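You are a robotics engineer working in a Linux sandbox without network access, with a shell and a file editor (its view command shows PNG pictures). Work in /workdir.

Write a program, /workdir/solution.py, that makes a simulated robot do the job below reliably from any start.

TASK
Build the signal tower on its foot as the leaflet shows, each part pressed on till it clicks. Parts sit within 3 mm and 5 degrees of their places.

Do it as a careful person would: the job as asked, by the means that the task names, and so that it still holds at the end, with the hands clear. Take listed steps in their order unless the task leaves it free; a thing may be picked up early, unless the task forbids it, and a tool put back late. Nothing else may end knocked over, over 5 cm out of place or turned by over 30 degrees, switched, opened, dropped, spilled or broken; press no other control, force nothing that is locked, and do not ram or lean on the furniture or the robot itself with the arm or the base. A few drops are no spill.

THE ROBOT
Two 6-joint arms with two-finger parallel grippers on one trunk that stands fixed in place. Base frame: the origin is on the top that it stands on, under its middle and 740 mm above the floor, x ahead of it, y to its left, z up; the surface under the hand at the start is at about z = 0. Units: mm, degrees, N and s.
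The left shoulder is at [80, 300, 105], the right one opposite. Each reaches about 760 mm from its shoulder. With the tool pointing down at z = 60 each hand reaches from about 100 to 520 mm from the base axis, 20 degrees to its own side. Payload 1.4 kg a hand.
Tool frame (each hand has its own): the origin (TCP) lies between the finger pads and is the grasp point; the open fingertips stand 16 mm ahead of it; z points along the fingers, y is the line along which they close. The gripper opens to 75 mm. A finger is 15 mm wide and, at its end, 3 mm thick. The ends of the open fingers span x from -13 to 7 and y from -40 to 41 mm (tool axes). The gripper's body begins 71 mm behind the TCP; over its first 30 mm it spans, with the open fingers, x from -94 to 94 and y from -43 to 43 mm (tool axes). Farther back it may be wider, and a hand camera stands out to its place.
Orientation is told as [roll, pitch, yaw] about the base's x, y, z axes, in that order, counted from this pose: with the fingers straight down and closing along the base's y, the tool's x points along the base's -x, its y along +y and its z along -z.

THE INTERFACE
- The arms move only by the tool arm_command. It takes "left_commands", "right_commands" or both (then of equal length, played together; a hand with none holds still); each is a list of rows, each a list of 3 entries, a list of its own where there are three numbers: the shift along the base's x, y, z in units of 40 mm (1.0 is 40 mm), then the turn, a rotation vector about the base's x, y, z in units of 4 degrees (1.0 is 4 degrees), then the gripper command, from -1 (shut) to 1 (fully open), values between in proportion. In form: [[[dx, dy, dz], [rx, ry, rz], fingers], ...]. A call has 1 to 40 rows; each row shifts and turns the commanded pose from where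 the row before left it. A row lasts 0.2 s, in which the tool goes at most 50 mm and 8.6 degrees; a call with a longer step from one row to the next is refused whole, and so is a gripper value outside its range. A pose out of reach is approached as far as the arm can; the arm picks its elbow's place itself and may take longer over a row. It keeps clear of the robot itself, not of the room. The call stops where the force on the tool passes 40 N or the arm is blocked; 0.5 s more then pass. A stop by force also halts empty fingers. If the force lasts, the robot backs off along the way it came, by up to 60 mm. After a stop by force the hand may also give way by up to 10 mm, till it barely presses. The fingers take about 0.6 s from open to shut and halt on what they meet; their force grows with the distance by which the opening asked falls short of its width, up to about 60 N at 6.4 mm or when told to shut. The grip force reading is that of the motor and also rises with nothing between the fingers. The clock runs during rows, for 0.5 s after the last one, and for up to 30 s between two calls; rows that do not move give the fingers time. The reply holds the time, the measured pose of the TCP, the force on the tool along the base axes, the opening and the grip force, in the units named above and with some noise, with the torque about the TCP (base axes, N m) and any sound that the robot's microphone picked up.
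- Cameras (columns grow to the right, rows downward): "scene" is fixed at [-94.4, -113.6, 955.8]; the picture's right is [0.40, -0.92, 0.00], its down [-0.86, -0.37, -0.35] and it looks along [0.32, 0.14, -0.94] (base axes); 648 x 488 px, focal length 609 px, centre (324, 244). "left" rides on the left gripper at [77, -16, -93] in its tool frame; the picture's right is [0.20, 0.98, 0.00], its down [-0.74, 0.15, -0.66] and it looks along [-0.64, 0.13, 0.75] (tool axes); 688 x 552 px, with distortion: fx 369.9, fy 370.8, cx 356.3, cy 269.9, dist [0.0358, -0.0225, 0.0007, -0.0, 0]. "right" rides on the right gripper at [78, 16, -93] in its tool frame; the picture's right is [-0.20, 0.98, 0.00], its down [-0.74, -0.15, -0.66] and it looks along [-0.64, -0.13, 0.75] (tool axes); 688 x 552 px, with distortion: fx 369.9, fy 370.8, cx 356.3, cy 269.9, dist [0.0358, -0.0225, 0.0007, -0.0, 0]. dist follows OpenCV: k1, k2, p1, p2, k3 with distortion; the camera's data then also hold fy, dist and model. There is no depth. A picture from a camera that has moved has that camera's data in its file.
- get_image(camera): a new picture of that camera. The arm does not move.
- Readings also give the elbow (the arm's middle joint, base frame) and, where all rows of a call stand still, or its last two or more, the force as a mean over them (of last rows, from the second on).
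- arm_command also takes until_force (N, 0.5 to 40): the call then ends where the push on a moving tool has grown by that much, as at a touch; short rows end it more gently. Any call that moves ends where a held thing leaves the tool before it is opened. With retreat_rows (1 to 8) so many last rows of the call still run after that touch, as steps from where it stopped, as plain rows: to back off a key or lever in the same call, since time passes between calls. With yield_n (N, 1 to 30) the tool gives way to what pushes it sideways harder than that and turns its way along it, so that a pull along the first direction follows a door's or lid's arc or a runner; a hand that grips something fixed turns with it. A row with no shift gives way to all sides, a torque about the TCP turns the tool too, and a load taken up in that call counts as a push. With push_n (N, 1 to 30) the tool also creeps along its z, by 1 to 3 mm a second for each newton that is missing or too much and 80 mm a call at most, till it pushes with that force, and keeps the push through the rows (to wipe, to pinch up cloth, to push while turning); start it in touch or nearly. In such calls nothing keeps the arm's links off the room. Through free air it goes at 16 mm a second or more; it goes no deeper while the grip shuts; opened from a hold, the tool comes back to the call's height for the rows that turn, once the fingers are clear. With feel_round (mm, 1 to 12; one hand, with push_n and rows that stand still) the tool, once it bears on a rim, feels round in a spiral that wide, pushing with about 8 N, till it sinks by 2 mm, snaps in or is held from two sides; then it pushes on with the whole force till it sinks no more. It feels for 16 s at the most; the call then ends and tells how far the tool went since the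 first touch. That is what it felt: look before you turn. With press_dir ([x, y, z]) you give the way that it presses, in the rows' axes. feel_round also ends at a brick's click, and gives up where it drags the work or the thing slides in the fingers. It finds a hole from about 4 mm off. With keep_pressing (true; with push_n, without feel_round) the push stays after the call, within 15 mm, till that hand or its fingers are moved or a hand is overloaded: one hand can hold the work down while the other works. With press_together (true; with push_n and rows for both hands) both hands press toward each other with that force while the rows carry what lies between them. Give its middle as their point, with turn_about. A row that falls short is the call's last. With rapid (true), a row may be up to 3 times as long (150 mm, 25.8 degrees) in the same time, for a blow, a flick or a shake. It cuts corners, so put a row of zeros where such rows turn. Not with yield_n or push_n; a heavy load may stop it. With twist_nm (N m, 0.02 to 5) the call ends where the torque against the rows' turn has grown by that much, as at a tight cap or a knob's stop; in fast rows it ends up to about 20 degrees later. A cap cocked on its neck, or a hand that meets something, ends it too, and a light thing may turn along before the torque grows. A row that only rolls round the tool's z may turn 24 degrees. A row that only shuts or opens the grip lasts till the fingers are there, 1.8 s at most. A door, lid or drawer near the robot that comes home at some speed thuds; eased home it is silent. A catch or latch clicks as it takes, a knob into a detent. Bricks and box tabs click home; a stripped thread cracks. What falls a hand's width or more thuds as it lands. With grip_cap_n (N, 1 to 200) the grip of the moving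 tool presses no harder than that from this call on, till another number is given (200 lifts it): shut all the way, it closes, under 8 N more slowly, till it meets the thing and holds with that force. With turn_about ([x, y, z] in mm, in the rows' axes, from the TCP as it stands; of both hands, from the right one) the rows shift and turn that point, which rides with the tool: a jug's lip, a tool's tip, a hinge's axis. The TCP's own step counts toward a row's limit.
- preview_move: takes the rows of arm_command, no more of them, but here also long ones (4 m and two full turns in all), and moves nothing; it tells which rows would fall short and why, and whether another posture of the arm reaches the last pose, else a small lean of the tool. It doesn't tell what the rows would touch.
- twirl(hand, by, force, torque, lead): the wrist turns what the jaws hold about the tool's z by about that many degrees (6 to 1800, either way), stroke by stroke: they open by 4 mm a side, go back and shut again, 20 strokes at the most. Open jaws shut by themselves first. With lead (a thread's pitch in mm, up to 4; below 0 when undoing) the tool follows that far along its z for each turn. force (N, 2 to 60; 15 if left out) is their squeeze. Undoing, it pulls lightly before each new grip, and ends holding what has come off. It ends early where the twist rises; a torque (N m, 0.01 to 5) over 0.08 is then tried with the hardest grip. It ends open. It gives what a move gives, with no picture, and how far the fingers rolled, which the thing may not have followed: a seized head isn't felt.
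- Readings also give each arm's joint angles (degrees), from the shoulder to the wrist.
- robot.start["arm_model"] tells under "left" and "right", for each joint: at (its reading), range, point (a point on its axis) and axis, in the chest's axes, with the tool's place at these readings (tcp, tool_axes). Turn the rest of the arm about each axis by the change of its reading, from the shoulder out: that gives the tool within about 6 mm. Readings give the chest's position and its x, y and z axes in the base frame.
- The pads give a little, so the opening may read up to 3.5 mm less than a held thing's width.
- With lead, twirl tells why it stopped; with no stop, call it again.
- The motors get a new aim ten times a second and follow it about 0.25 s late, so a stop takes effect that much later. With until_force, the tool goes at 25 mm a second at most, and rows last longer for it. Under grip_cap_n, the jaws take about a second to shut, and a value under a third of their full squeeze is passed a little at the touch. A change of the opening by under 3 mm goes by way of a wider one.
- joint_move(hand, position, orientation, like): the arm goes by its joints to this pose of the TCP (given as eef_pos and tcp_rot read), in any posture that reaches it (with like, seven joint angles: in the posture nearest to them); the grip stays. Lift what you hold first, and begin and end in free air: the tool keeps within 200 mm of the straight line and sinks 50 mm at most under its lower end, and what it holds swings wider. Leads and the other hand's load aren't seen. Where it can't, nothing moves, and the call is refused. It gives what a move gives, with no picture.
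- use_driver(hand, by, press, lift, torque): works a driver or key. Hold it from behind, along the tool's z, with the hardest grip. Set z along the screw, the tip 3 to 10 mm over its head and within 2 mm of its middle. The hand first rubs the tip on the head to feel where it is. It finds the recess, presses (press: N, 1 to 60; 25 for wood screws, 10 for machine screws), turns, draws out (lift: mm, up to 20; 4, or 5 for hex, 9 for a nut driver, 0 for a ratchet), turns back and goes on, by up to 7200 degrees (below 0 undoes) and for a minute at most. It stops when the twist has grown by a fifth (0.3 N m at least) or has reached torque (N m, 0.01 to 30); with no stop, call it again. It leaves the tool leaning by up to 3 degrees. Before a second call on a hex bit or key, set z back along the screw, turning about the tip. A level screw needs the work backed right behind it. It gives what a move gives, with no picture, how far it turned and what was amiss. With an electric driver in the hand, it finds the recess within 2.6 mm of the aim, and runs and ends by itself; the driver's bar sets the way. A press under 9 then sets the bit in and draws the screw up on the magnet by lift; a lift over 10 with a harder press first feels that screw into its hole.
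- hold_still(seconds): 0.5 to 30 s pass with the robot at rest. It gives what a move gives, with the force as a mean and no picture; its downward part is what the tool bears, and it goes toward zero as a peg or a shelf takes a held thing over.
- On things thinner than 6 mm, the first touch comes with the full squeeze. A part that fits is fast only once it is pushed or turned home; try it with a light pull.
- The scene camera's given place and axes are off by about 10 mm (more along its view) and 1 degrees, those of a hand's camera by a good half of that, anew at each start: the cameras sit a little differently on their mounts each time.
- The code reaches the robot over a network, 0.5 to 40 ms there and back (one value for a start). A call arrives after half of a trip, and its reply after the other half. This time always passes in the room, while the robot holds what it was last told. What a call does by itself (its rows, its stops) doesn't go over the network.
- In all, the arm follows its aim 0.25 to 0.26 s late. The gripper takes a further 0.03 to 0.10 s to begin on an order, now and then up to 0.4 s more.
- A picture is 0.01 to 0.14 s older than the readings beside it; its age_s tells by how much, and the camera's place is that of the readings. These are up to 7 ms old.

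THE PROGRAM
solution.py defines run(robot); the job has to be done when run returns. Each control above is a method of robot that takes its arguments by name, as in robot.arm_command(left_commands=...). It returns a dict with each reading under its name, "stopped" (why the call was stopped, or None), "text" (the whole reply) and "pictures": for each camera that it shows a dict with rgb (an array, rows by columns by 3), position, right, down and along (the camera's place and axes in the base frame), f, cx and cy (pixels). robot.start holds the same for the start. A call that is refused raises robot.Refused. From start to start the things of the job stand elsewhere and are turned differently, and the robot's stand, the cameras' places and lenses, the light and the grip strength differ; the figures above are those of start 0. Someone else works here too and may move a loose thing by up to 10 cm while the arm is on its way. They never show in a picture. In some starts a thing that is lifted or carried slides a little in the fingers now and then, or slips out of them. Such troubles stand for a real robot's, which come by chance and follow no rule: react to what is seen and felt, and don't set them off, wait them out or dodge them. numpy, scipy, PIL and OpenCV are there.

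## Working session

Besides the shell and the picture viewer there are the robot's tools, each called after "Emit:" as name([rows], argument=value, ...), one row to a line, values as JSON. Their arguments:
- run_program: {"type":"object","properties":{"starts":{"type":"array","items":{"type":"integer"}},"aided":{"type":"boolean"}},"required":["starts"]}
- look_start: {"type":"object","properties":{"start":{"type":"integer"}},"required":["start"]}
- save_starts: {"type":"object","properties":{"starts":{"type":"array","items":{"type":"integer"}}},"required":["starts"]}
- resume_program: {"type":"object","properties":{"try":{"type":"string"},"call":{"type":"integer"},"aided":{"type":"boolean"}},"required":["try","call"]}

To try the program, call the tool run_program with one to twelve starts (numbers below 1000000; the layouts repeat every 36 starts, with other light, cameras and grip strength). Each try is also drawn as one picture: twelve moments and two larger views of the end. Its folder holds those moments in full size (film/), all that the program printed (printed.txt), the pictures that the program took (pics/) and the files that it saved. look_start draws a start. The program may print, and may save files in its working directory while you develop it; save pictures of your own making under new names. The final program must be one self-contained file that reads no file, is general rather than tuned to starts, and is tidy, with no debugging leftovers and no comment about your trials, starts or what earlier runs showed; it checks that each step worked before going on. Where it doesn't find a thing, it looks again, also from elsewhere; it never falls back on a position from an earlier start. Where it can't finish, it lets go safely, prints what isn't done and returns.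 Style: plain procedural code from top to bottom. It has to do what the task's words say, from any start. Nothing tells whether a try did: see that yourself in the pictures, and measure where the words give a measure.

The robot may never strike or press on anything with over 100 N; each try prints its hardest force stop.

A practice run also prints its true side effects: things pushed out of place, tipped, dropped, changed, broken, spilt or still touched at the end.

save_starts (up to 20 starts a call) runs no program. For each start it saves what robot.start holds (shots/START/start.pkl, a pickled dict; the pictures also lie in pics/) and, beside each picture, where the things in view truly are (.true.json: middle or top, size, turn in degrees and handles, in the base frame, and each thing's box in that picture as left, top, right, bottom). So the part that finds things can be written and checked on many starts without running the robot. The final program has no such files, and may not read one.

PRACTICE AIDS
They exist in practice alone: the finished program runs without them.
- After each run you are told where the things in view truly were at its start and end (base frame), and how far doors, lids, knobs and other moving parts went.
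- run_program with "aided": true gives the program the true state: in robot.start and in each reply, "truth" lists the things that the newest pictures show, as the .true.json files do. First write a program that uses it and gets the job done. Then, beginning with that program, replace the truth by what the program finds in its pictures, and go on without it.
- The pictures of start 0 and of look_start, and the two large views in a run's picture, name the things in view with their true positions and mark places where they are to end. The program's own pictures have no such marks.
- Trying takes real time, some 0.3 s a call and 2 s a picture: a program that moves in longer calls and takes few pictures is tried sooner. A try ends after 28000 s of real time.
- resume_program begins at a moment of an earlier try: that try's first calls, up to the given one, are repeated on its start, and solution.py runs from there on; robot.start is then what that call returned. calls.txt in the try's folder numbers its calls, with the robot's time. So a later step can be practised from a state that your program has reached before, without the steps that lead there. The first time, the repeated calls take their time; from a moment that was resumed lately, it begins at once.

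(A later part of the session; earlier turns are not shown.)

```bash
cd /workdir; ls; wc -l src/*.py; cut -c1-210 runs/016_start6/log.txt | tail -150
```

```text
dev
pics
runs
shots
solution.py
src
start0
  101 src/a_head.py
  165 src/b_arm.py
  197 src/c_fit.py
  133 src/d_find.py
   84 src/e_move.py
  137 src/f_look.py
  245 src/g_job.py
 1062 total
[231]   see_part red lamp [404.8,-84.5,-0.0] sag -1.5 bend [2.0,1.9,-1.3]
[232]    mv l 3 [24.6,-36.7,0.0] > [410.6,-75.7,87.1] [3.6,-37.5,-110.4] F [-4.4,4.2,-1.4] g 74.9
[233]    mv l 2 [-2.3,2.1,-26.8] > [405.5,-73.3,58.2] [2.4,-36.5,-109.1] F [5.6,-4.1,0.4] g 74.9
[234]    mv l 2 [1.9,-0.2,1.4] > [408.9,-74.5,62.5] [3.2,-36.7,-109.5] F [-3.2,2.7,0.2] g 74.9
[235]    mv l 2 [-0.4,0.6,-1.6] > [409.0,-74.3,61.7] [3.1,-36.7,-109.4] F [-0.8,1.0,0.5] g 74.9
[236]    pic left ('yellow la', [280.0, -80.0], 94.0, 0) ('yellow le', [280.0, -80.0], 107.0, 0)
[236]   locate (10, 5.0, 3) share 0.82 204 d [0.0,0.4,1.8] tilt [-0.1,-0.2]
[236]   see_part red lamp [404.8,-84.2,0.0] sag -3.3 bend [2.0,1.8,-1.3]
[237]    mv l 3 [-0.8,1.0,-42.6] > [406.9,-72.7,20.5] [2.8,-36.9,-109.2] F [-0.8,0.8,6.6] g 74.9
[238]    pic left ('yellow la', [280.0, -80.0], 94.0, 0) ('yellow le', [280.0, -80.0], 107.0, 0)
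[238]   locate (8, 4.0, 3) share 0.87 203 d [-0.5,-1.8,-0.4] tilt [0.2,0.7]
[238]   see_part red lamp [404.3,-85.8,-0.0] sag -2.8 bend [2.0,2.5,-1.3]
[239]    mv l 1 [0.9,-2.2,-1.9] > [405.9,-73.8,20.2] [2.4,-37.3,-108.7] F [-4.2,6.3,7.6] g 74.9
[240]    mv l 2 [1.3,-0.8,-1.1] > [405.8,-74.2,20.1] [2.0,-37.2,-108.4] F [-5.7,5.6,9.1] g 74.5
[241]    mv l 2 [1.4,-0.5,-1.1] > [405.9,-74.2,20.1] [1.8,-37.2,-108.2] F [-5.7,6.8,9.9] g 74.5
[242]    mv l 2 [1.3,-0.5,-1.1] > [406.2,-74.2,19.9] [1.1,-37.4,-107.8] F [-6.8,7.6,12.8] g 74.5
[243]    mv l 2 [1.1,-0.5,-0.9] > [406.1,-74.2,19.7] [1.1,-37.4,-107.8] F [-5.5,6.8,13.9] g 74.5
[244]    mv l 1 [1.2,-0.5,-0.8] > [406.4,-74.1,19.8] [0.6,-37.5,-107.4] F [-6.8,8.1,14.2] g 74.2
[245]    mv l 1 [0.9,-0.6,-0.8] > [406.6,-74.0,19.6] [0.2,-37.7,-107.2] F [-6.8,8.9,16.1] g 74.2
[246]    mv l 3 [0.0,0.0,0.0] > [415.4,-77.5,19.1] [2.5,-37.9,-108.4] F [-4.3,6.1,12.0] g 48.2
[247]    mv l 5 [0.0,0.0,68.0] > [415.2,-78.7,77.1] [2.4,-37.3,-108.6] F [-4.0,2.8,-1.5] g 48.2
[248]    pic left ('yellow la', [280.0, -80.0], 94.0, 0) ('yellow le', [280.0, -80.0], 107.0, 0)
[248]   locate (4, 2.0) share 0.76 177 d [-1.9,-1.2,-0.6] tilt [1.9,-0.9]
[248]   held [-1.2,0.5,22.1] [-33.3,-0.2]
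[248] STEP built 5 clicks 5
[248] MOUNT left -60.4
[248] TRAVEL left [281.0,-89.2,171.0] -60.4 35
[248] PARK right
[249]    mv l 16 [-139.8,-0.6,109.5] > [276.2,-76.9,188.1] [3.4,-36.9,-62.3] F [0.0,0.5,0.7] g 48.2
[250]    pic left ('yellow le', [280.0, -80.0], 107.0, 0) ('red lamp ', [281.0, -79.0], 164.0, 3)
[250]   locate (4, 2.0) share 0.80 187 d [-0.1,-0.1,-0.1] tilt [0.0,-0.1]
[250]   held [-1.1,0.4,22.2] [-33.3,-0.3]
[250]   locate (30, 15.0, 3) share 0.78 226 d [-1.4,0.5,3.8] tilt [1.9,1.0]
[250]   tower [281.1,-88.0,0.0] sag -6.6 bend [0.3,2.4,-0.1] off [2.8,-0.1,26.0] tilt [-1.8,-2.2]
[251]    mv l 2 [-2.2,0.8,-13.2] > [273.5,-75.8,172.0] [0.9,-37.6,-61.0] F [1.2,-4.0,1.0] g 48.2
[252]    mv l 2 [0.3,-0.2,2.0] > [273.5,-76.6,173.4] [0.8,-37.8,-61.0] F [-0.4,1.8,-1.9] g 48.2
[253]    pic left ('yellow le', [280.0, -80.0], 107.0, 0) ('red lamp ', [278.0, -78.0], 149.0, 1)
[253]   locate (4, 2.0) share 0.81 189 d [0.0,0.1,0.0] tilt [0.1,0.0]
[253]   held [-1.1,0.5,22.1] [-33.3,-0.2]
[253]   locate (6, 3.0, 3) share 0.81 197 d [-0.0,-0.5,0.6] tilt [0.1,0.0]
[253]   tower [281.1,-88.4,0.0] sag -7.1 bend [0.2,2.4,-0.0] off [-0.4,0.2,10.9] tilt [-0.5,-0.4]
[254]    mv l 1 [0.5,-0.1,-4.4] > [274.0,-77.5,171.4] [0.0,-37.9,-60.6] F [-0.1,-0.9,0.6] g 48.2
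[255]    mv l 2 [0.0,0.6,-1.7] > [273.8,-76.4,168.0] [-0.1,-37.7,-60.5] F [1.3,-2.3,2.2] g 48.2
[256]    pic left ('yellow le', [280.0, -80.0], 107.0, 0) ('red lamp ', [278.0, -78.0], 144.0, 1)
[256]   locate (4, 2.0) share 0.76 179 d [-0.2,0.3,0.0] tilt [0.0,-0.2]
[256]   held [-0.8,0.4,21.8] [-33.5,-0.2]
[256]   locate (6, 3.0, 3) share 0.80 163 d [2.2,-2.6,-2.7] tilt [1.3,-1.7]
[256]   tower [283.9,-91.8,0.0] sag -5.2 bend [0.0,0.2,0.1] off [-2.9,3.4,8.0] tilt [-1.0,1.4]
[257]    mv l 1 [3.2,-3.8,-1.1] > [277.6,-81.6,168.2] [-0.6,-36.8,-60.0] F [-1.8,1.9,-1.1] g 48.2
[258]    mv l 1 [-0.4,1.0,-0.9] > [277.7,-81.7,168.2] [-0.6,-36.8,-60.0] F [-1.6,1.5,-1.0] g 48.2
[259]    mv l 1 [-0.5,1.0,-0.9] > [276.5,-79.3,164.6] [-0.6,-36.2,-59.9] F [0.8,-2.8,1.8] g 48.2
[260]    mv l 2 [0.4,-0.7,1.6] > [276.9,-79.1,165.5] [-0.6,-36.2,-59.9] F [-1.0,1.7,-0.7] g 48.2
[261]    mv l 1 [0.1,-0.8,1.0] > [277.6,-80.5,168.2] [-0.7,-36.6,-59.9] F [-0.4,1.8,-2.3] g 48.2
[262]    mv l 1 [-0.4,0.2,-0.9] > [276.6,-80.0,166.6] [-0.6,-36.4,-59.9] F [2.2,-2.3,-0.1] g 48.2
[263]    pic left ('yellow le', [280.0, -80.0], 107.0, 0) ('red lamp ', [282.0, -82.0], 142.0, 3)
[263]   locate (4, 2.0) share 0.77 179 d [-0.1,0.1,-0.1] tilt [0.3,-0.3]
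[263]   held [-0.7,0.4,21.9] [-33.8,-0.1]
[263]   locate (6, 3.0, 3) share 0.81 174 d [-2.0,2.2,1.8] tilt [-1.1,1.3]
[263]   tower [281.5,-89.0,0.0] sag -6.6 bend [0.2,1.9,-0.0] off [1.7,-2.2,4.4] tilt [1.3,-1.2]
[264]    mv l 1 [-2.1,2.5,1.8] > [274.4,-77.2,167.2] [-0.3,-37.7,-60.1] F [1.7,-1.9,1.0] g 48.2
[265]    pic left ('yellow le', [280.0, -80.0], 107.0, 0) ('red lamp ', [280.0, -78.0], 143.0, 2)
[265]   locate (4, 2.0) share 0.80 187 d [0.0,-0.1,0.1] tilt [-0.1,0.3]
[265]   held [-0.8,0.4,21.9] [-33.6,-0.1]
[265]   locate (6, 3.0, 3) share 0.78 160 d [1.0,-3.1,-2.4] tilt [1.1,-1.7]
[265]   tower [283.0,-92.9,0.0] sag -4.8 bend [0.1,-0.1,0.0] off [-1.4,3.6,7.6] tilt [-0.8,1.8]
[266]    mv l 1 [1.6,-4.1,-0.6] > [276.3,-82.4,168.6] [-0.2,-36.5,-60.3] F [-1.9,3.8,-1.8] g 48.2
[267]    mv l 2 [-0.2,0.8,-1.4] > [276.4,-82.1,168.5] [-0.2,-36.5,-60.3] F [0.7,-0.8,0.7] g 48.2
[268]    mv l 1 [-0.3,0.6,-1.3] > [275.2,-80.3,164.9] [-0.2,-35.9,-60.3] F [1.1,-3.5,2.2] g 48.2
[269]    mv l 1 [0.6,-0.7,1.2] > [276.0,-81.0,167.1] [-0.2,-36.1,-60.2] F [-1.2,2.4,-0.9] g 48.2
[270]    pic left ('yellow le', [280.0, -80.0], 107.0, 0) ('red lamp ', [282.0, -82.0], 142.0, 3)
[270]   locate (4, 2.0) share 0.72 169 d [0.3,-0.3,-0.0] tilt [-0.1,0.1]
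[270]   held [-1.2,0.5,22.1] [-33.5,-0.1]
[270]   locate (6, 3.0, 3) share 0.81 178 d [-2.0,2.8,2.1] tilt [-1.2,1.7]
[270]   tower [280.5,-89.4,0.0] sag -6.6 bend [0.3,1.9,-0.1] off [2.4,-3.1,4.9] tilt [1.1,-1.2]
[271]    mv l 1 [-2.7,3.4,1.3] > [272.9,-77.7,167.3] [0.1,-37.4,-60.5] F [2.0,-2.7,1.6] g 48.2
[272]    pic left ('yellow le', [280.0, -80.0], 107.0, 0) ('red lamp ', [279.0, -79.0], 143.0, 2)
[272]   locate (4, 2.0) share 0.79 185 d [-0.2,0.3,0.0] tilt [-0.1,-0.1]
[272]   held [-0.9,0.4,21.9] [-33.5,-0.2]
[272]   locate (6, 3.0, 3) share 0.83 161 d [1.8,-3.4,-3.0] tilt [1.9,-2.7]
[272]   tower [283.2,-94.0,0.0] sag -4.6 bend [0.0,-1.3,0.1] off [-2.9,4.0,8.2] tilt [-1.8,2.4]
[273]    mv l 1 [3.4,-4.7,-1.0] > [277.0,-83.3,168.2] [0.0,-35.2,-60.4] F [-2.7,4.1,-2.4] g 48.2
[274]    mv l 2 [-0.5,0.6,-1.3] > [277.3,-83.0,167.7] [0.0,-35.1,-60.3] F [0.1,-1.0,0.0] g 48.2
[275]    mv l 1 [-0.7,0.4,-0.9] > [275.9,-80.7,164.3] [0.0,-34.5,-60.3] F [2.4,-2.0,0.5] g 48.2 heard: pop, pop, pop
[275] PRINT [275] heard: pop, pop, pop
[276]    mv l 2 [0.3,-1.2,1.4] > [275.7,-83.1,166.7] [0.0,-34.9,-60.5] F [-1.2,3.4,-2.5] g 48.2
[277]    mv l 1 [0.4,0.5,-0.2] > [276.6,-82.6,167.4] [0.0,-35.0,-60.4] F [1.9,-3.2,1.6] g 48.2
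[278]    pic left ('yellow le', [280.0, -80.0], 106.0, 0) ('red lamp ', [282.0, -84.0], 141.0, 4)
[278]   locate (4, 2.0) share 0.74 173 d [0.2,-0.3,-0.0] tilt [0.1,0.1]
[278]   held [-1.1,0.4,22.1] [-33.4,-0.1]
[278]   locate (6, 3.0, 3) share 0.81 188 d [-1.4,3.6,1.8] tilt [-1.9,2.7]
[278]   tower [281.0,-89.2,0.0] sag -5.9 bend [0.3,2.0,-0.0] off [2.2,-4.5,5.6] tilt [1.5,-2.3]
[279]    mv l 1 [0.0,0.0,-1.6] > [276.2,-81.9,165.6] [0.0,-34.7,-60.4] F [0.1,-0.5,1.1] g 48.2
[280]    mv l 3 [0.0,0.0,0.0] > [276.5,-82.7,166.0] [0.0,-34.8,-60.4] F [-1.0,1.3,-0.1] g 64.1
[280] PRESS left
[281]    mv l 6 [1.3,-0.7,41.8] > [278.1,-83.9,208.4] [0.0,-35.3,-60.4] F [-2.0,3.0,-2.0] g 64.1
[282]    mv l 3 [0.0,0.0,0.0] > [277.7,-83.0,207.3] [0.0,-35.0,-60.3] F [-0.5,0.8,-1.7] g 0.0
[283]    pic left ('yellow le', [280.0, -81.0], 106.0, 0) ('red lamp ', [280.0, -81.0], 140.0, 0)
[283]   locate (6, 3.0, 3) share 0.80 249 d [0.9,-0.5,0.6] tilt [-0.5,0.5]
[283]   tower [281.5,-89.3,0.0] sag -6.5 bend [0.4,2.6,-0.1] 
[284]    mv l 2 [0.6,-0.6,-6.5] > [278.8,-83.3,200.9] [0.0,-34.7,-60.2] F [0.5,-1.5,1.5] g 0.0
[285]    mv l 1 [0.0,0.0,-1.2] > [279.5,-84.1,200.3] [0.0,-35.1,-60.2] F [0.7,-1.8,3.2] g 0.0 heard: snap, snap
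[285] PRINT [285] heard: snap, snap
[286]    mv l 5 [0.0,0.0,28.0] > [278.9,-84.8,228.4] [0.0,-35.3,-60.3] F [-1.4,3.1,-3.4] g 0.0
[286] STEP built 6 clicks 4
[286] PICK left red lens -80.3 30
[286] TRAVEL left [139.7,-166.8,68.0] -80.3 30
[286] PARK right
[287]    mv l 11 [-140.9,-71.9,-140.2] > [138.1,-154.9,87.0] [0.4,-32.1,-80.3] F [-0.8,3.3,-1.0] g 74.5
[288]    pic left ('yellow le', [280.0, -80.0], 106.0, 0) ('red lamp ', [280.0, -80.0], 140.0, 0)
[288]   locate (36, 18.0, 3) share 0.83 227 d [1.3,-21.2,-0.7] tilt [0.1,0.0]
[288]   see_part red lens [141.1,-188.0,-0.0] sag -5.8 bend [0.3,2.6,-0.1]
[289]    mv l 2 [1.3,-23.0,0.0] > [139.0,-179.0,87.4] [0.7,-33.0,-80.7] F [0.0,4.4,-1.7] g 74.5
[290]    mv l 2 [0.4,1.1,-22.9] > [138.6,-177.2,66.5] [0.5,-32.3,-80.6] F [0.1,0.1,0.9] g 74.5
[291]    mv l 2 [0.6,-0.5,-1.4] > [139.9,-177.8,64.4] [0.5,-32.3,-80.5] F [-0.9,-0.4,1.0] g 74.5
[292]    pic left ('yellow le', [280.0, -80.0], 106.0, 0) ('red lamp ', [280.0, -80.0], 140.0, 0)
[292]   locate (10, 5.0, 3) share 0.84 222 d [2.9,-0.8,0.5] tilt [0.2,-0.2]
[292]   see_part red lens [144.2,-189.0,0.0] sag -6.4 bend [0.2,2.4,-0.0]
[293]    mv l 3 [2.6,-1.1,-34.3] > [142.3,-178.0,29.7] [-0.1,-32.5,-80.0] F [-1.5,-0.8,0.8] g 74.5
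[294]    pic left ('yellow le', [280.0, -80.0], 106.0, 0) ('red lamp ', [280.0, -80.0], 140.0, 0)
[294]   locate (8, 4.0, 3) share 0.70 184 d [1.1,-5.4,-3.3] tilt [0.1,-0.1]
[294]   see_part red lens [145.4,-194.4,-0.0] sag -3.1 bend [0.2,2.3,0.0]
[295]    mv l 1 [1.3,-6.3,-2.9] > [142.9,-182.8,26.7] [0.0,-32.4,-80.3] F [-0.1,4.9,0.2] g 74.5
[296]    mv l 1 [0.5,-1.1,0.1] > [143.7,-184.6,28.3] [0.0,-32.7,-80.3] F [0.1,-0.7,0.8] g 74.5
[297]    mv l 3 [0.0,0.0,0.0] > [143.2,-183.8,27.2] [0.0,-32.4,-80.3] F [-0.1,1.1,-0.9] g 48.2
[298]    mv l 5 [0.0,0.0,68.0] > [143.4,-183.8,92.5] [0.0,-32.2,-80.4] F [0.6,-0.2,-2.2] g 48.2
[299]    pic left ('yellow le', [280.0, -80.0], 106.0, 0) ('red lamp ', [280.0, -80.0], 140.0, 0)
[299]   locate (4, 2.0) share 0.53 109 d [-2.5,3.4,2.5] tilt [-1.0,1.8]
[299]   held [3.4,-1.3,11.0] [-14.3,-1.6]
[299] STEP built 6 clicks 4
[299] MOUNT left -60.4
[299] TRAVEL left [281.5,-89.3,211.0] -60.4 30
[299] PARK right
[300]    mv l 11 [133.0,103.4,135.3] > [275.5,-81.3,230.5] [0.2,-32.6,-60.5] F [-2.5,4.0,-3.3] g 48.2
[301]    pic left ('red lamp ', [280.0, -80.0], 140.0, 0) ('red lens', [276.0, -75.0], 206.0, 0)
[301]   locate (4, 2.0) share 0.53 51 d [-3.7,5.4,2.4] tilt [0.3,-1.0]
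[301]   held [5.9,-1.4,2.8] [-10.3,-1.8]
[301]   locate (30, 15.0, 3) share 0.56 167 d [11.8,-21.2,-20.2] tilt [1.9,-1.4]
[301]   locate (30, 15.0, 3) share 0.56 166 d [11.8,-21.1,-20.1] tilt [2.0,2.5]
[301]   locate (30, 15.0, 3) share 0.62 184 d [10.4,-19.2,-19.7] tilt [-4.4,1.9]
[301]   tower [291.1,-105.2,0.0] sag 17.6 bend [-0.3,4.2,0.3] off [-17.6,25.6,95.3] tilt [-1.1,-1.5]
[302]    mv l 9 [17.9,-25.2,-61.3] > [303.7,-117.7,184.8] [-11.8,-41.3,-54.0] F [-0.1,-0.7,9.9] g 48.2 heard: snap, pop
[302] PRINT [302] heard: snap, pop
[303]    mv l 11 [-7.2,7.8,-10.9] > [301.2,-121.9,184.2] [-12.8,-44.9,-53.2] F [2.8,-2.6,13.4] g 48.2
[304]    mv l 11 [-5.5,10.8,-10.5] > [300.0,-120.2,184.3] [-13.5,-48.1,-52.7] F [2.0,-2.2,16.3] g 48.2
[305]    mv l 10 [-4.6,9.6,-10.5] > [298.8,-118.0,181.7] [-14.3,-50.9,-52.2] F [1.0,-2.0,18.7] g 48.2
[306]    mv l 9 [-3.8,8.1,-8.7] > [298.8,-116.1,180.8] [-14.9,-53.1,-51.7] F [1.2,-2.3,19.6] g 48.2
[307]    mv l 8 [-3.8,6.7,-8.1] > [296.4,-112.8,177.1] [-15.2,-54.3,-51.5] F [0.7,-2.7,22.6] g 48.2 heard: pop
[307] PRINT [307] heard: pop
[308]    mv l 5 [-2.1,4.4,-5.5] > [297.8,-112.7,176.8] [-15.4,-56.0,-51.2] F [1.8,-2.8,23.6] g 48.2
[309]    pic left ('yellow la', [292.0, -100.0], 85.0, 15) ('yellow le', [293.0, -102.0], 98.0, 15)
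```

```bash
cd /workdir; cat src/a_head.py src/b_arm.py
```

```text
"""Builds the signal tower on its foot, part by part, and presses each part on till it clicks.

Lengths are in mm and angles in degrees, in the robot's base frame. The scene camera finds
the things roughly; each grasp and each joint is then lined up with the hand's own camera.
"""
import re

import cv2
import numpy as np
from scipy.sparse.csgraph import dijkstra
from scipy.spatial.distance import cdist
from scipy.spatial.transform import Rotation

# The parts in the leaflet's order.
ORDER = ['black base', 'green lamp', 'green lens', 'yellow lamp', 'yellow lens',
         'red lamp', 'red lens', 'grey buzzer', 'white cap']

# For each kind, about its own axis: how much it adds to the tower, its full height, the height
# at which the fingertips grasp it, its solids (radius, bottom, top) and its edges (radius, height).
KINDS = {
    'foot': dict(rise=26, height=36, solids=[(12.4, 6, 26), (9, 26, 35.2)],
                 rings=[(12.5, 6), (12.3, 25.8), (9, 26), (8.7, 35.2)]),
    'base': dict(rise=24, height=29, grasp=7, solids=[(25, 0, 24), (20, 24, 28.6)],
                 rings=[(25, 0), (25, 24), (20, 24), (19.8, 28.6), (13.4, 29), (6.7, 29)]),
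    'lamp': dict(rise=12, height=38, grasp=3, solids=[(25, 0, 12), (20, 12, 16.4), (8, 17, 38)],
                 rings=[(25, 0), (25, 11.7), (20, 12), (20, 16.2), (8, 17), (8, 37.5)]),
    'lens': dict(rise=32, height=37, grasp=10, solids=[(25, 0, 32), (20, 32, 36.4)],
                 rings=[(25, 0), (24.8, 31.7), (20, 32), (20, 36), (15.7, 37)]),
    'buzzer': dict(rise=22, height=27, grasp=6, solids=[(25, 0, 22), (20, 22, 26.4)],
                   rings=[(25, 0), (25, 21.6), (20, 22), (20, 26)]),
    'cap': dict(rise=17, height=17, grasp=3, solids=[(25, 0, 12)], rings=[(25, 0), (25, 12)]),
}
RADIUS = 25                                     # of every part
BOARD = (155, 210, 265)                         # a leaflet's slanted face: depth, half width, height
TABLE = ((-110, -560), (540, 560))              # the corners of where things are looked for
LOW_THINGS = 42                                 # nothing that lies on the table is higher

# The robot: its mast as cylinders (x, y, radius, top), an arm as balls (joint, share of the way
# to the next joint, radius), and about how far a degree of each joint moves the hand.
MAST = [(0, 0, 48, 95), (-15, 0, 38, 170), (-70, 0, 50, 330)]
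ARM_BALLS = [(1, 0.3, 36), (1, 0.45, 36), (1, 0.6, 36), (1, 0.75, 36), (1, 0.9, 52), (1, 1, 52), (2, 0.15, 52),
             (2, 0.35, 36), (2, 0.5, 36), (2, 0.65, 36), (2, 0.8, 36), (2, 1, 46), (3, 0.6, 42), (3, 1.2, 42)]
REACH_OF_JOINTS = np.array([6, 6, 5, 4, 3, 1.5])
HANDS = {'left': -1, 'right': 1}                # the side of the tool's y that its camera is on
JOINTS = [0, 1, 3, 4, 5, 6]                     # the readings that belong to moving joints
OPEN = 75                                       # the full opening of the fingers
PAD = np.array([-2, 0, 17.0])                   # the middle of the fingertips, in the tool frame
TIP = np.array([3, 0, 17.0])                    # their edge that is lowest when they lean
UP = np.array([0, 0, 1.0])
DOWN = np.diag([-1.0, 1, -1])                   # the tool's axes with the fingers straight down

HOVER = 68                                      # the fingertips' height before and after a grasp
TOWER_LEANS = (10, 20, 25, 30, 35)              # how the fingers may lean at the tower
TABLE_LEANS = (-15, 0) + TOWER_LEANS

S = {}                                          # the robot, its last reply and what is known


# ---------------------------------------------------------------- geometry

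def unit(v):
    return v / np.maximum(np.linalg.norm(v, axis=-1, keepdims=True), 1e-9)


def norm(v):
    return np.linalg.norm(v, axis=-1)


def turn(vector):
    return Rotation.from_rotvec(np.asarray(vector, float), degrees=True).as_matrix()


def turn_of(matrix):
    return Rotation.from_matrix(matrix).as_rotvec(degrees=True)


def between(a, b):
    """The shortest turn from direction a to direction b."""
    axis = np.cross(a, b)
    return turn(unit(axis) * np.degrees(np.arctan2(norm(axis), a @ b)))


def attitude(yaw, lean):
    """The tool's axes with the fingers leaning forward from straight down, heading along yaw."""
    return turn(np.multiply.outer(yaw, UP)) @ turn(np.multiply.outer(lean, [0, -1, 0])) @ DOWN


def kind_of(name):
    return KINDS[name.split()[-1]]


def seat_height(count):
    """Where the next part sits on a tower of so many parts."""
    return sum(kind_of(name)['rise'] for name in ['foot'] + ORDER[:count])


def tower_height(count):
    last = kind_of((['foot'] + ORDER)[count])
    return seat_height(count) - last['rise'] + last['height']


# ---------------------------------------------------------------- the arms' reach and room

def forward(hand, angles):
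    """Joint points, joint axes, TCP and tool axes for rows of joint angles."""
    model = S['model'][hand]
    sag, bend = S['error'][hand]
    R = np.tile(np.eye(3), (len(angles), 1, 1))
    shift = np.array(S['reply']['chest position']) + sag * UP
    points, axes = [], []
    for angle, j in zip(angles.T, JOINTS):
        axis = unit(np.array(model['axis'][j]))
        points.append(R @ model['point'][j] + shift)
        axes.append(R @ axis)
        R = R @ turn(np.outer(angle - model['at'][j], axis))
        shift = points[-1] - R @ model['point'][j]
    tool = R @ np.transpose(model['tool_axes']) @ bend
    return np.stack(points, 1), np.stack(axes, 1), R @ model['tcp'] + shift, tool


def other_hand(hand):
    return 'left' if hand == 'right' else 'right'


def arm_base(hand):
    return np.array(S['model'][hand]['point'][0][:2])


def bearing(hand, p):
    d = np.asarray(p)[..., :2] - arm_base(hand)
    return np.degrees(np.arctan2(d[..., 1], d[..., 0]))


def joint_angles(hand):
    return np.array(S['reply'][hand + '_joint angles'])[JOINTS]


def inverse(hand, p, R):
    """Joint angles for rows of poses, and how far each stays from the joints' limits."""
    angles = np.tile([0, 25, 75, 60, 90, 0.0], (len(p), 1))
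    angles[:, 0] = bearing(hand, p) * S['model'][hand]['axis'][0][2]
    for _ in range(16):
        points, axes, p_now, R_now = forward(hand, angles)
        error = np.c_[p - p_now, 3.5 * turn_of(R @ R_now.transpose(0, 2, 1))]
        J = np.concatenate([np.cross(axes, p_now[:, None] - points) * np.pi / 180, 3.5 * axes], 2)
        step = np.linalg.solve(J @ J.transpose(0, 2, 1) + 0.03 * np.eye(6), J @ error[..., None])[..., 0]
        angles += step / np.maximum(np.abs(step).max(1, keepdims=True) / 25, 1)
    low, high = np.array(S['model'][hand]['range'])[JOINTS].T
    slack = np.minimum(angles - low - [0, 0, 15, 0, 15, 0], high - angles).min(1)
    return angles, np.where(norm(error) < 1, slack, -99)


def hand_balls(hand, gap):
    """Balls (x, y, z, radius) in the tool frame that fill the fingers, the gripper and its camera."""
    balls = [(x, side * (gap + thick) / 2, z, thick / 2)
             for z, far, thick in ((15, -6, 4), (3, -17, 6), (-11, -29, 8), (-22, -38, 12),
                                   (-36, -54, 18), (-52, -72, 25))
             for x in np.linspace(5 - thick / 2, far, 2 - far // 22) for side in (-1, 1)]
    balls += [(x, y, -81, 20) for x in np.linspace(-12, -74, 4) for y in np.linspace(-50, 50, 5)]
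    balls += [(-44, 0, z, 36) for z in (-115, -145, -175)]
    side = HANDS[hand]
    return np.array(balls + [(88, 16 * side, -103, 26), (55, 12 * side, -120, 14), (20, 6 * side, -125, 16)])


def body(hand, angles, gap, load=None):
    """Centres (by rows of joint angles) and radii of the balls that fill an arm, from its shoulder out."""
    points, _, p, R = forward(hand, angles)
    balls = hand_balls(hand, gap) if load is None else np.vstack([hand_balls(hand, gap), load])
    links = [points[:, a] + share * (points[:, a + 1] - points[:, a]) for a, share, _ in ARM_BALLS]
    centres = np.concatenate([np.stack(links, 1), p[:, None] + balls[:, :3] @ R.transpose(0, 2, 1)], 1)
    return centres, np.r_[[radius for _, _, radius in ARM_BALLS], balls[:, 3]]


def to_post(P, x, y, radius, top):
    """The distance of points from an upright cylinder."""
    side, over = np.hypot(P[..., 0] - x, P[..., 1] - y) - radius, P[..., 2] - top
    return np.where((side > 0) & (over > 0), np.hypot(side, over), np.maximum(side, over))


def to_board(P, board):
    """The distance of points from a leaflet and what is behind it."""
    depth, half, height = BOARD
    Q = (P - [board[0], board[1], 0]) @ turn(board[2] * UP)
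    return np.max([Q @ unit(np.array([-height, 0, depth])), np.abs(Q[..., 1]) - half, Q[..., 2] - height], 0)


def clearance(hand, angles, gap, count, other, parts=None, load=None):
    """For rows of joint angles, the least room round the arm, with a tower of count parts standing.

    other holds the other arm's joint angles. Without a list of the parts on the table,
    the whole table counts as covered by low things.
    """
    centres, radii = body(hand, angles, gap, load)
    x, y, _ = S['foot'][hand]
    tall = [to_post(centres, *post) for post in MAST + [(x, y, RADIUS, tower_height(count))]]
    tall += [to_board(centres, board) for board in S['boards']]
    tall += [centres[..., 1] - S['right limit'], S['boards'][0][0] + BOARD[0] - centres[..., 0]]
    gaps = [np.min(tall, 0) - 8]
    if parts is None:
        gaps.append(centres[..., 2] - LOW_THINGS)
    else:
        gaps += [to_post(centres, *p[:2], RADIUS, 38) for p in parts] + [centres[..., 2] + 20 * (radii < 14)]
    room = (np.min(gaps, 0) - radii).min(1)
    tool, tool_radii = centres[:, len(ARM_BALLS):], radii[len(ARM_BALLS):]
    own = [to_post(tool, *arm_base(side), 45, 150) for side in HANDS]
    own += [norm(tool - centres[:, k, None]) - 30 for k in range(4)]
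    room = np.minimum(room, (np.min(own, 0) - tool_radii).min(1))
    theirs, their_radii = body(other_hand(hand), other[None], OPEN)
    apart = cdist(centres.reshape(-1, 3), theirs[0]) - their_radii
    return np.minimum(room, (apart.min(1).reshape(len(angles), -1) - radii).min(1) - 10)


def stances(hand, place, heights, leans, count, parts):
    """For each lean that can put the fingertips at these heights over a place: (comfort, heading)."""
    swing, lean = (a.ravel() for a in np.meshgrid(np.arange(-105, 106, 15.0), leans))
    yaw = bearing(hand, place) + swing
    R = attitude(yaw, lean)
    room, slack = np.full((2, len(R)), 25.0)
    for height in heights:
        angles, limit = inverse(hand, place + height * UP - R @ PAD, R)
        slack = np.minimum(slack, limit)
        if slack.max() <= S['slack']:
            return {}
        room = np.minimum(room, clearance(hand, angles, OPEN, count, S['park'][other_hand(hand)], parts))
    comfort = room + slack / 2 - np.abs(swing) / 10 - np.abs(lean - 20) / 4
    usable = [k for k in np.argsort(comfort) if room[k] > 3 and slack[k] > S['slack']]
    return {lean[k]: (comfort[k], yaw[k]) for k in usable}


def route(hand, goal, lean, load):
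    """Joint angles, in short steps, that lead an arm to a goal clear of everything; or None."""
    other, gap = joint_angles(other_hand(hand)), max(S['reply'][hand + '_finger_gap'], S['grip'][hand])

    def room(angles):
        return clearance(hand, angles, gap, S['built'], other, load=load)

    def steps(a, b):
        return np.linspace(a, b, 2 + int(norm((b - a) * REACH_OF_JOINTS) / 15))

    yaw, far, high = (a.ravel() for a in np.meshgrid(np.arange(-75, 121, 15.0) * HANDS[hand],
                                                     (200, 260, 330, 410), (85, 150, 215, 275)))
    R = attitude(yaw, np.maximum(lean, high / 9 - 5))
    tips = np.c_[arm_base(hand) + far[:, None] * (turn(np.outer(yaw, UP))[:, :2, 0]), high]
    waypoints, slack = inverse(hand, tips - R @ PAD, R)
    ends = np.array([joint_angles(hand), goal])
    room_at_ends = room(ends)
    for margin in (22, 12, 4):
        nodes = np.vstack([ends, waypoints[(slack > 4) & (room(waypoints) > margin)]])
        cost = cdist(nodes * REACH_OF_JOINTS, nodes * REACH_OF_JOINTS) + 40
        for _ in range(400):
            length, previous = dijkstra(cost, indices=1, return_predecessors=True)
            if np.isinf(length[0]):
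                break
            path, node = [ends[:1]], 0
            while node != 1:
                leg = steps(nodes[node], nodes[previous[node]])
                from_ends = cdist(leg * REACH_OF_JOINTS, ends * REACH_OF_JOINTS)
                if (room(leg) < np.minimum(margin, (room_at_ends - 2 + 0.1 * from_ends).min(1))).any():
                    cost[node, previous[node]] = cost[previous[node], node] = np.inf
                    break
                path, node = path + [leg[1:]], previous[node]
            else:
                return np.vstack(path)
    return None
```

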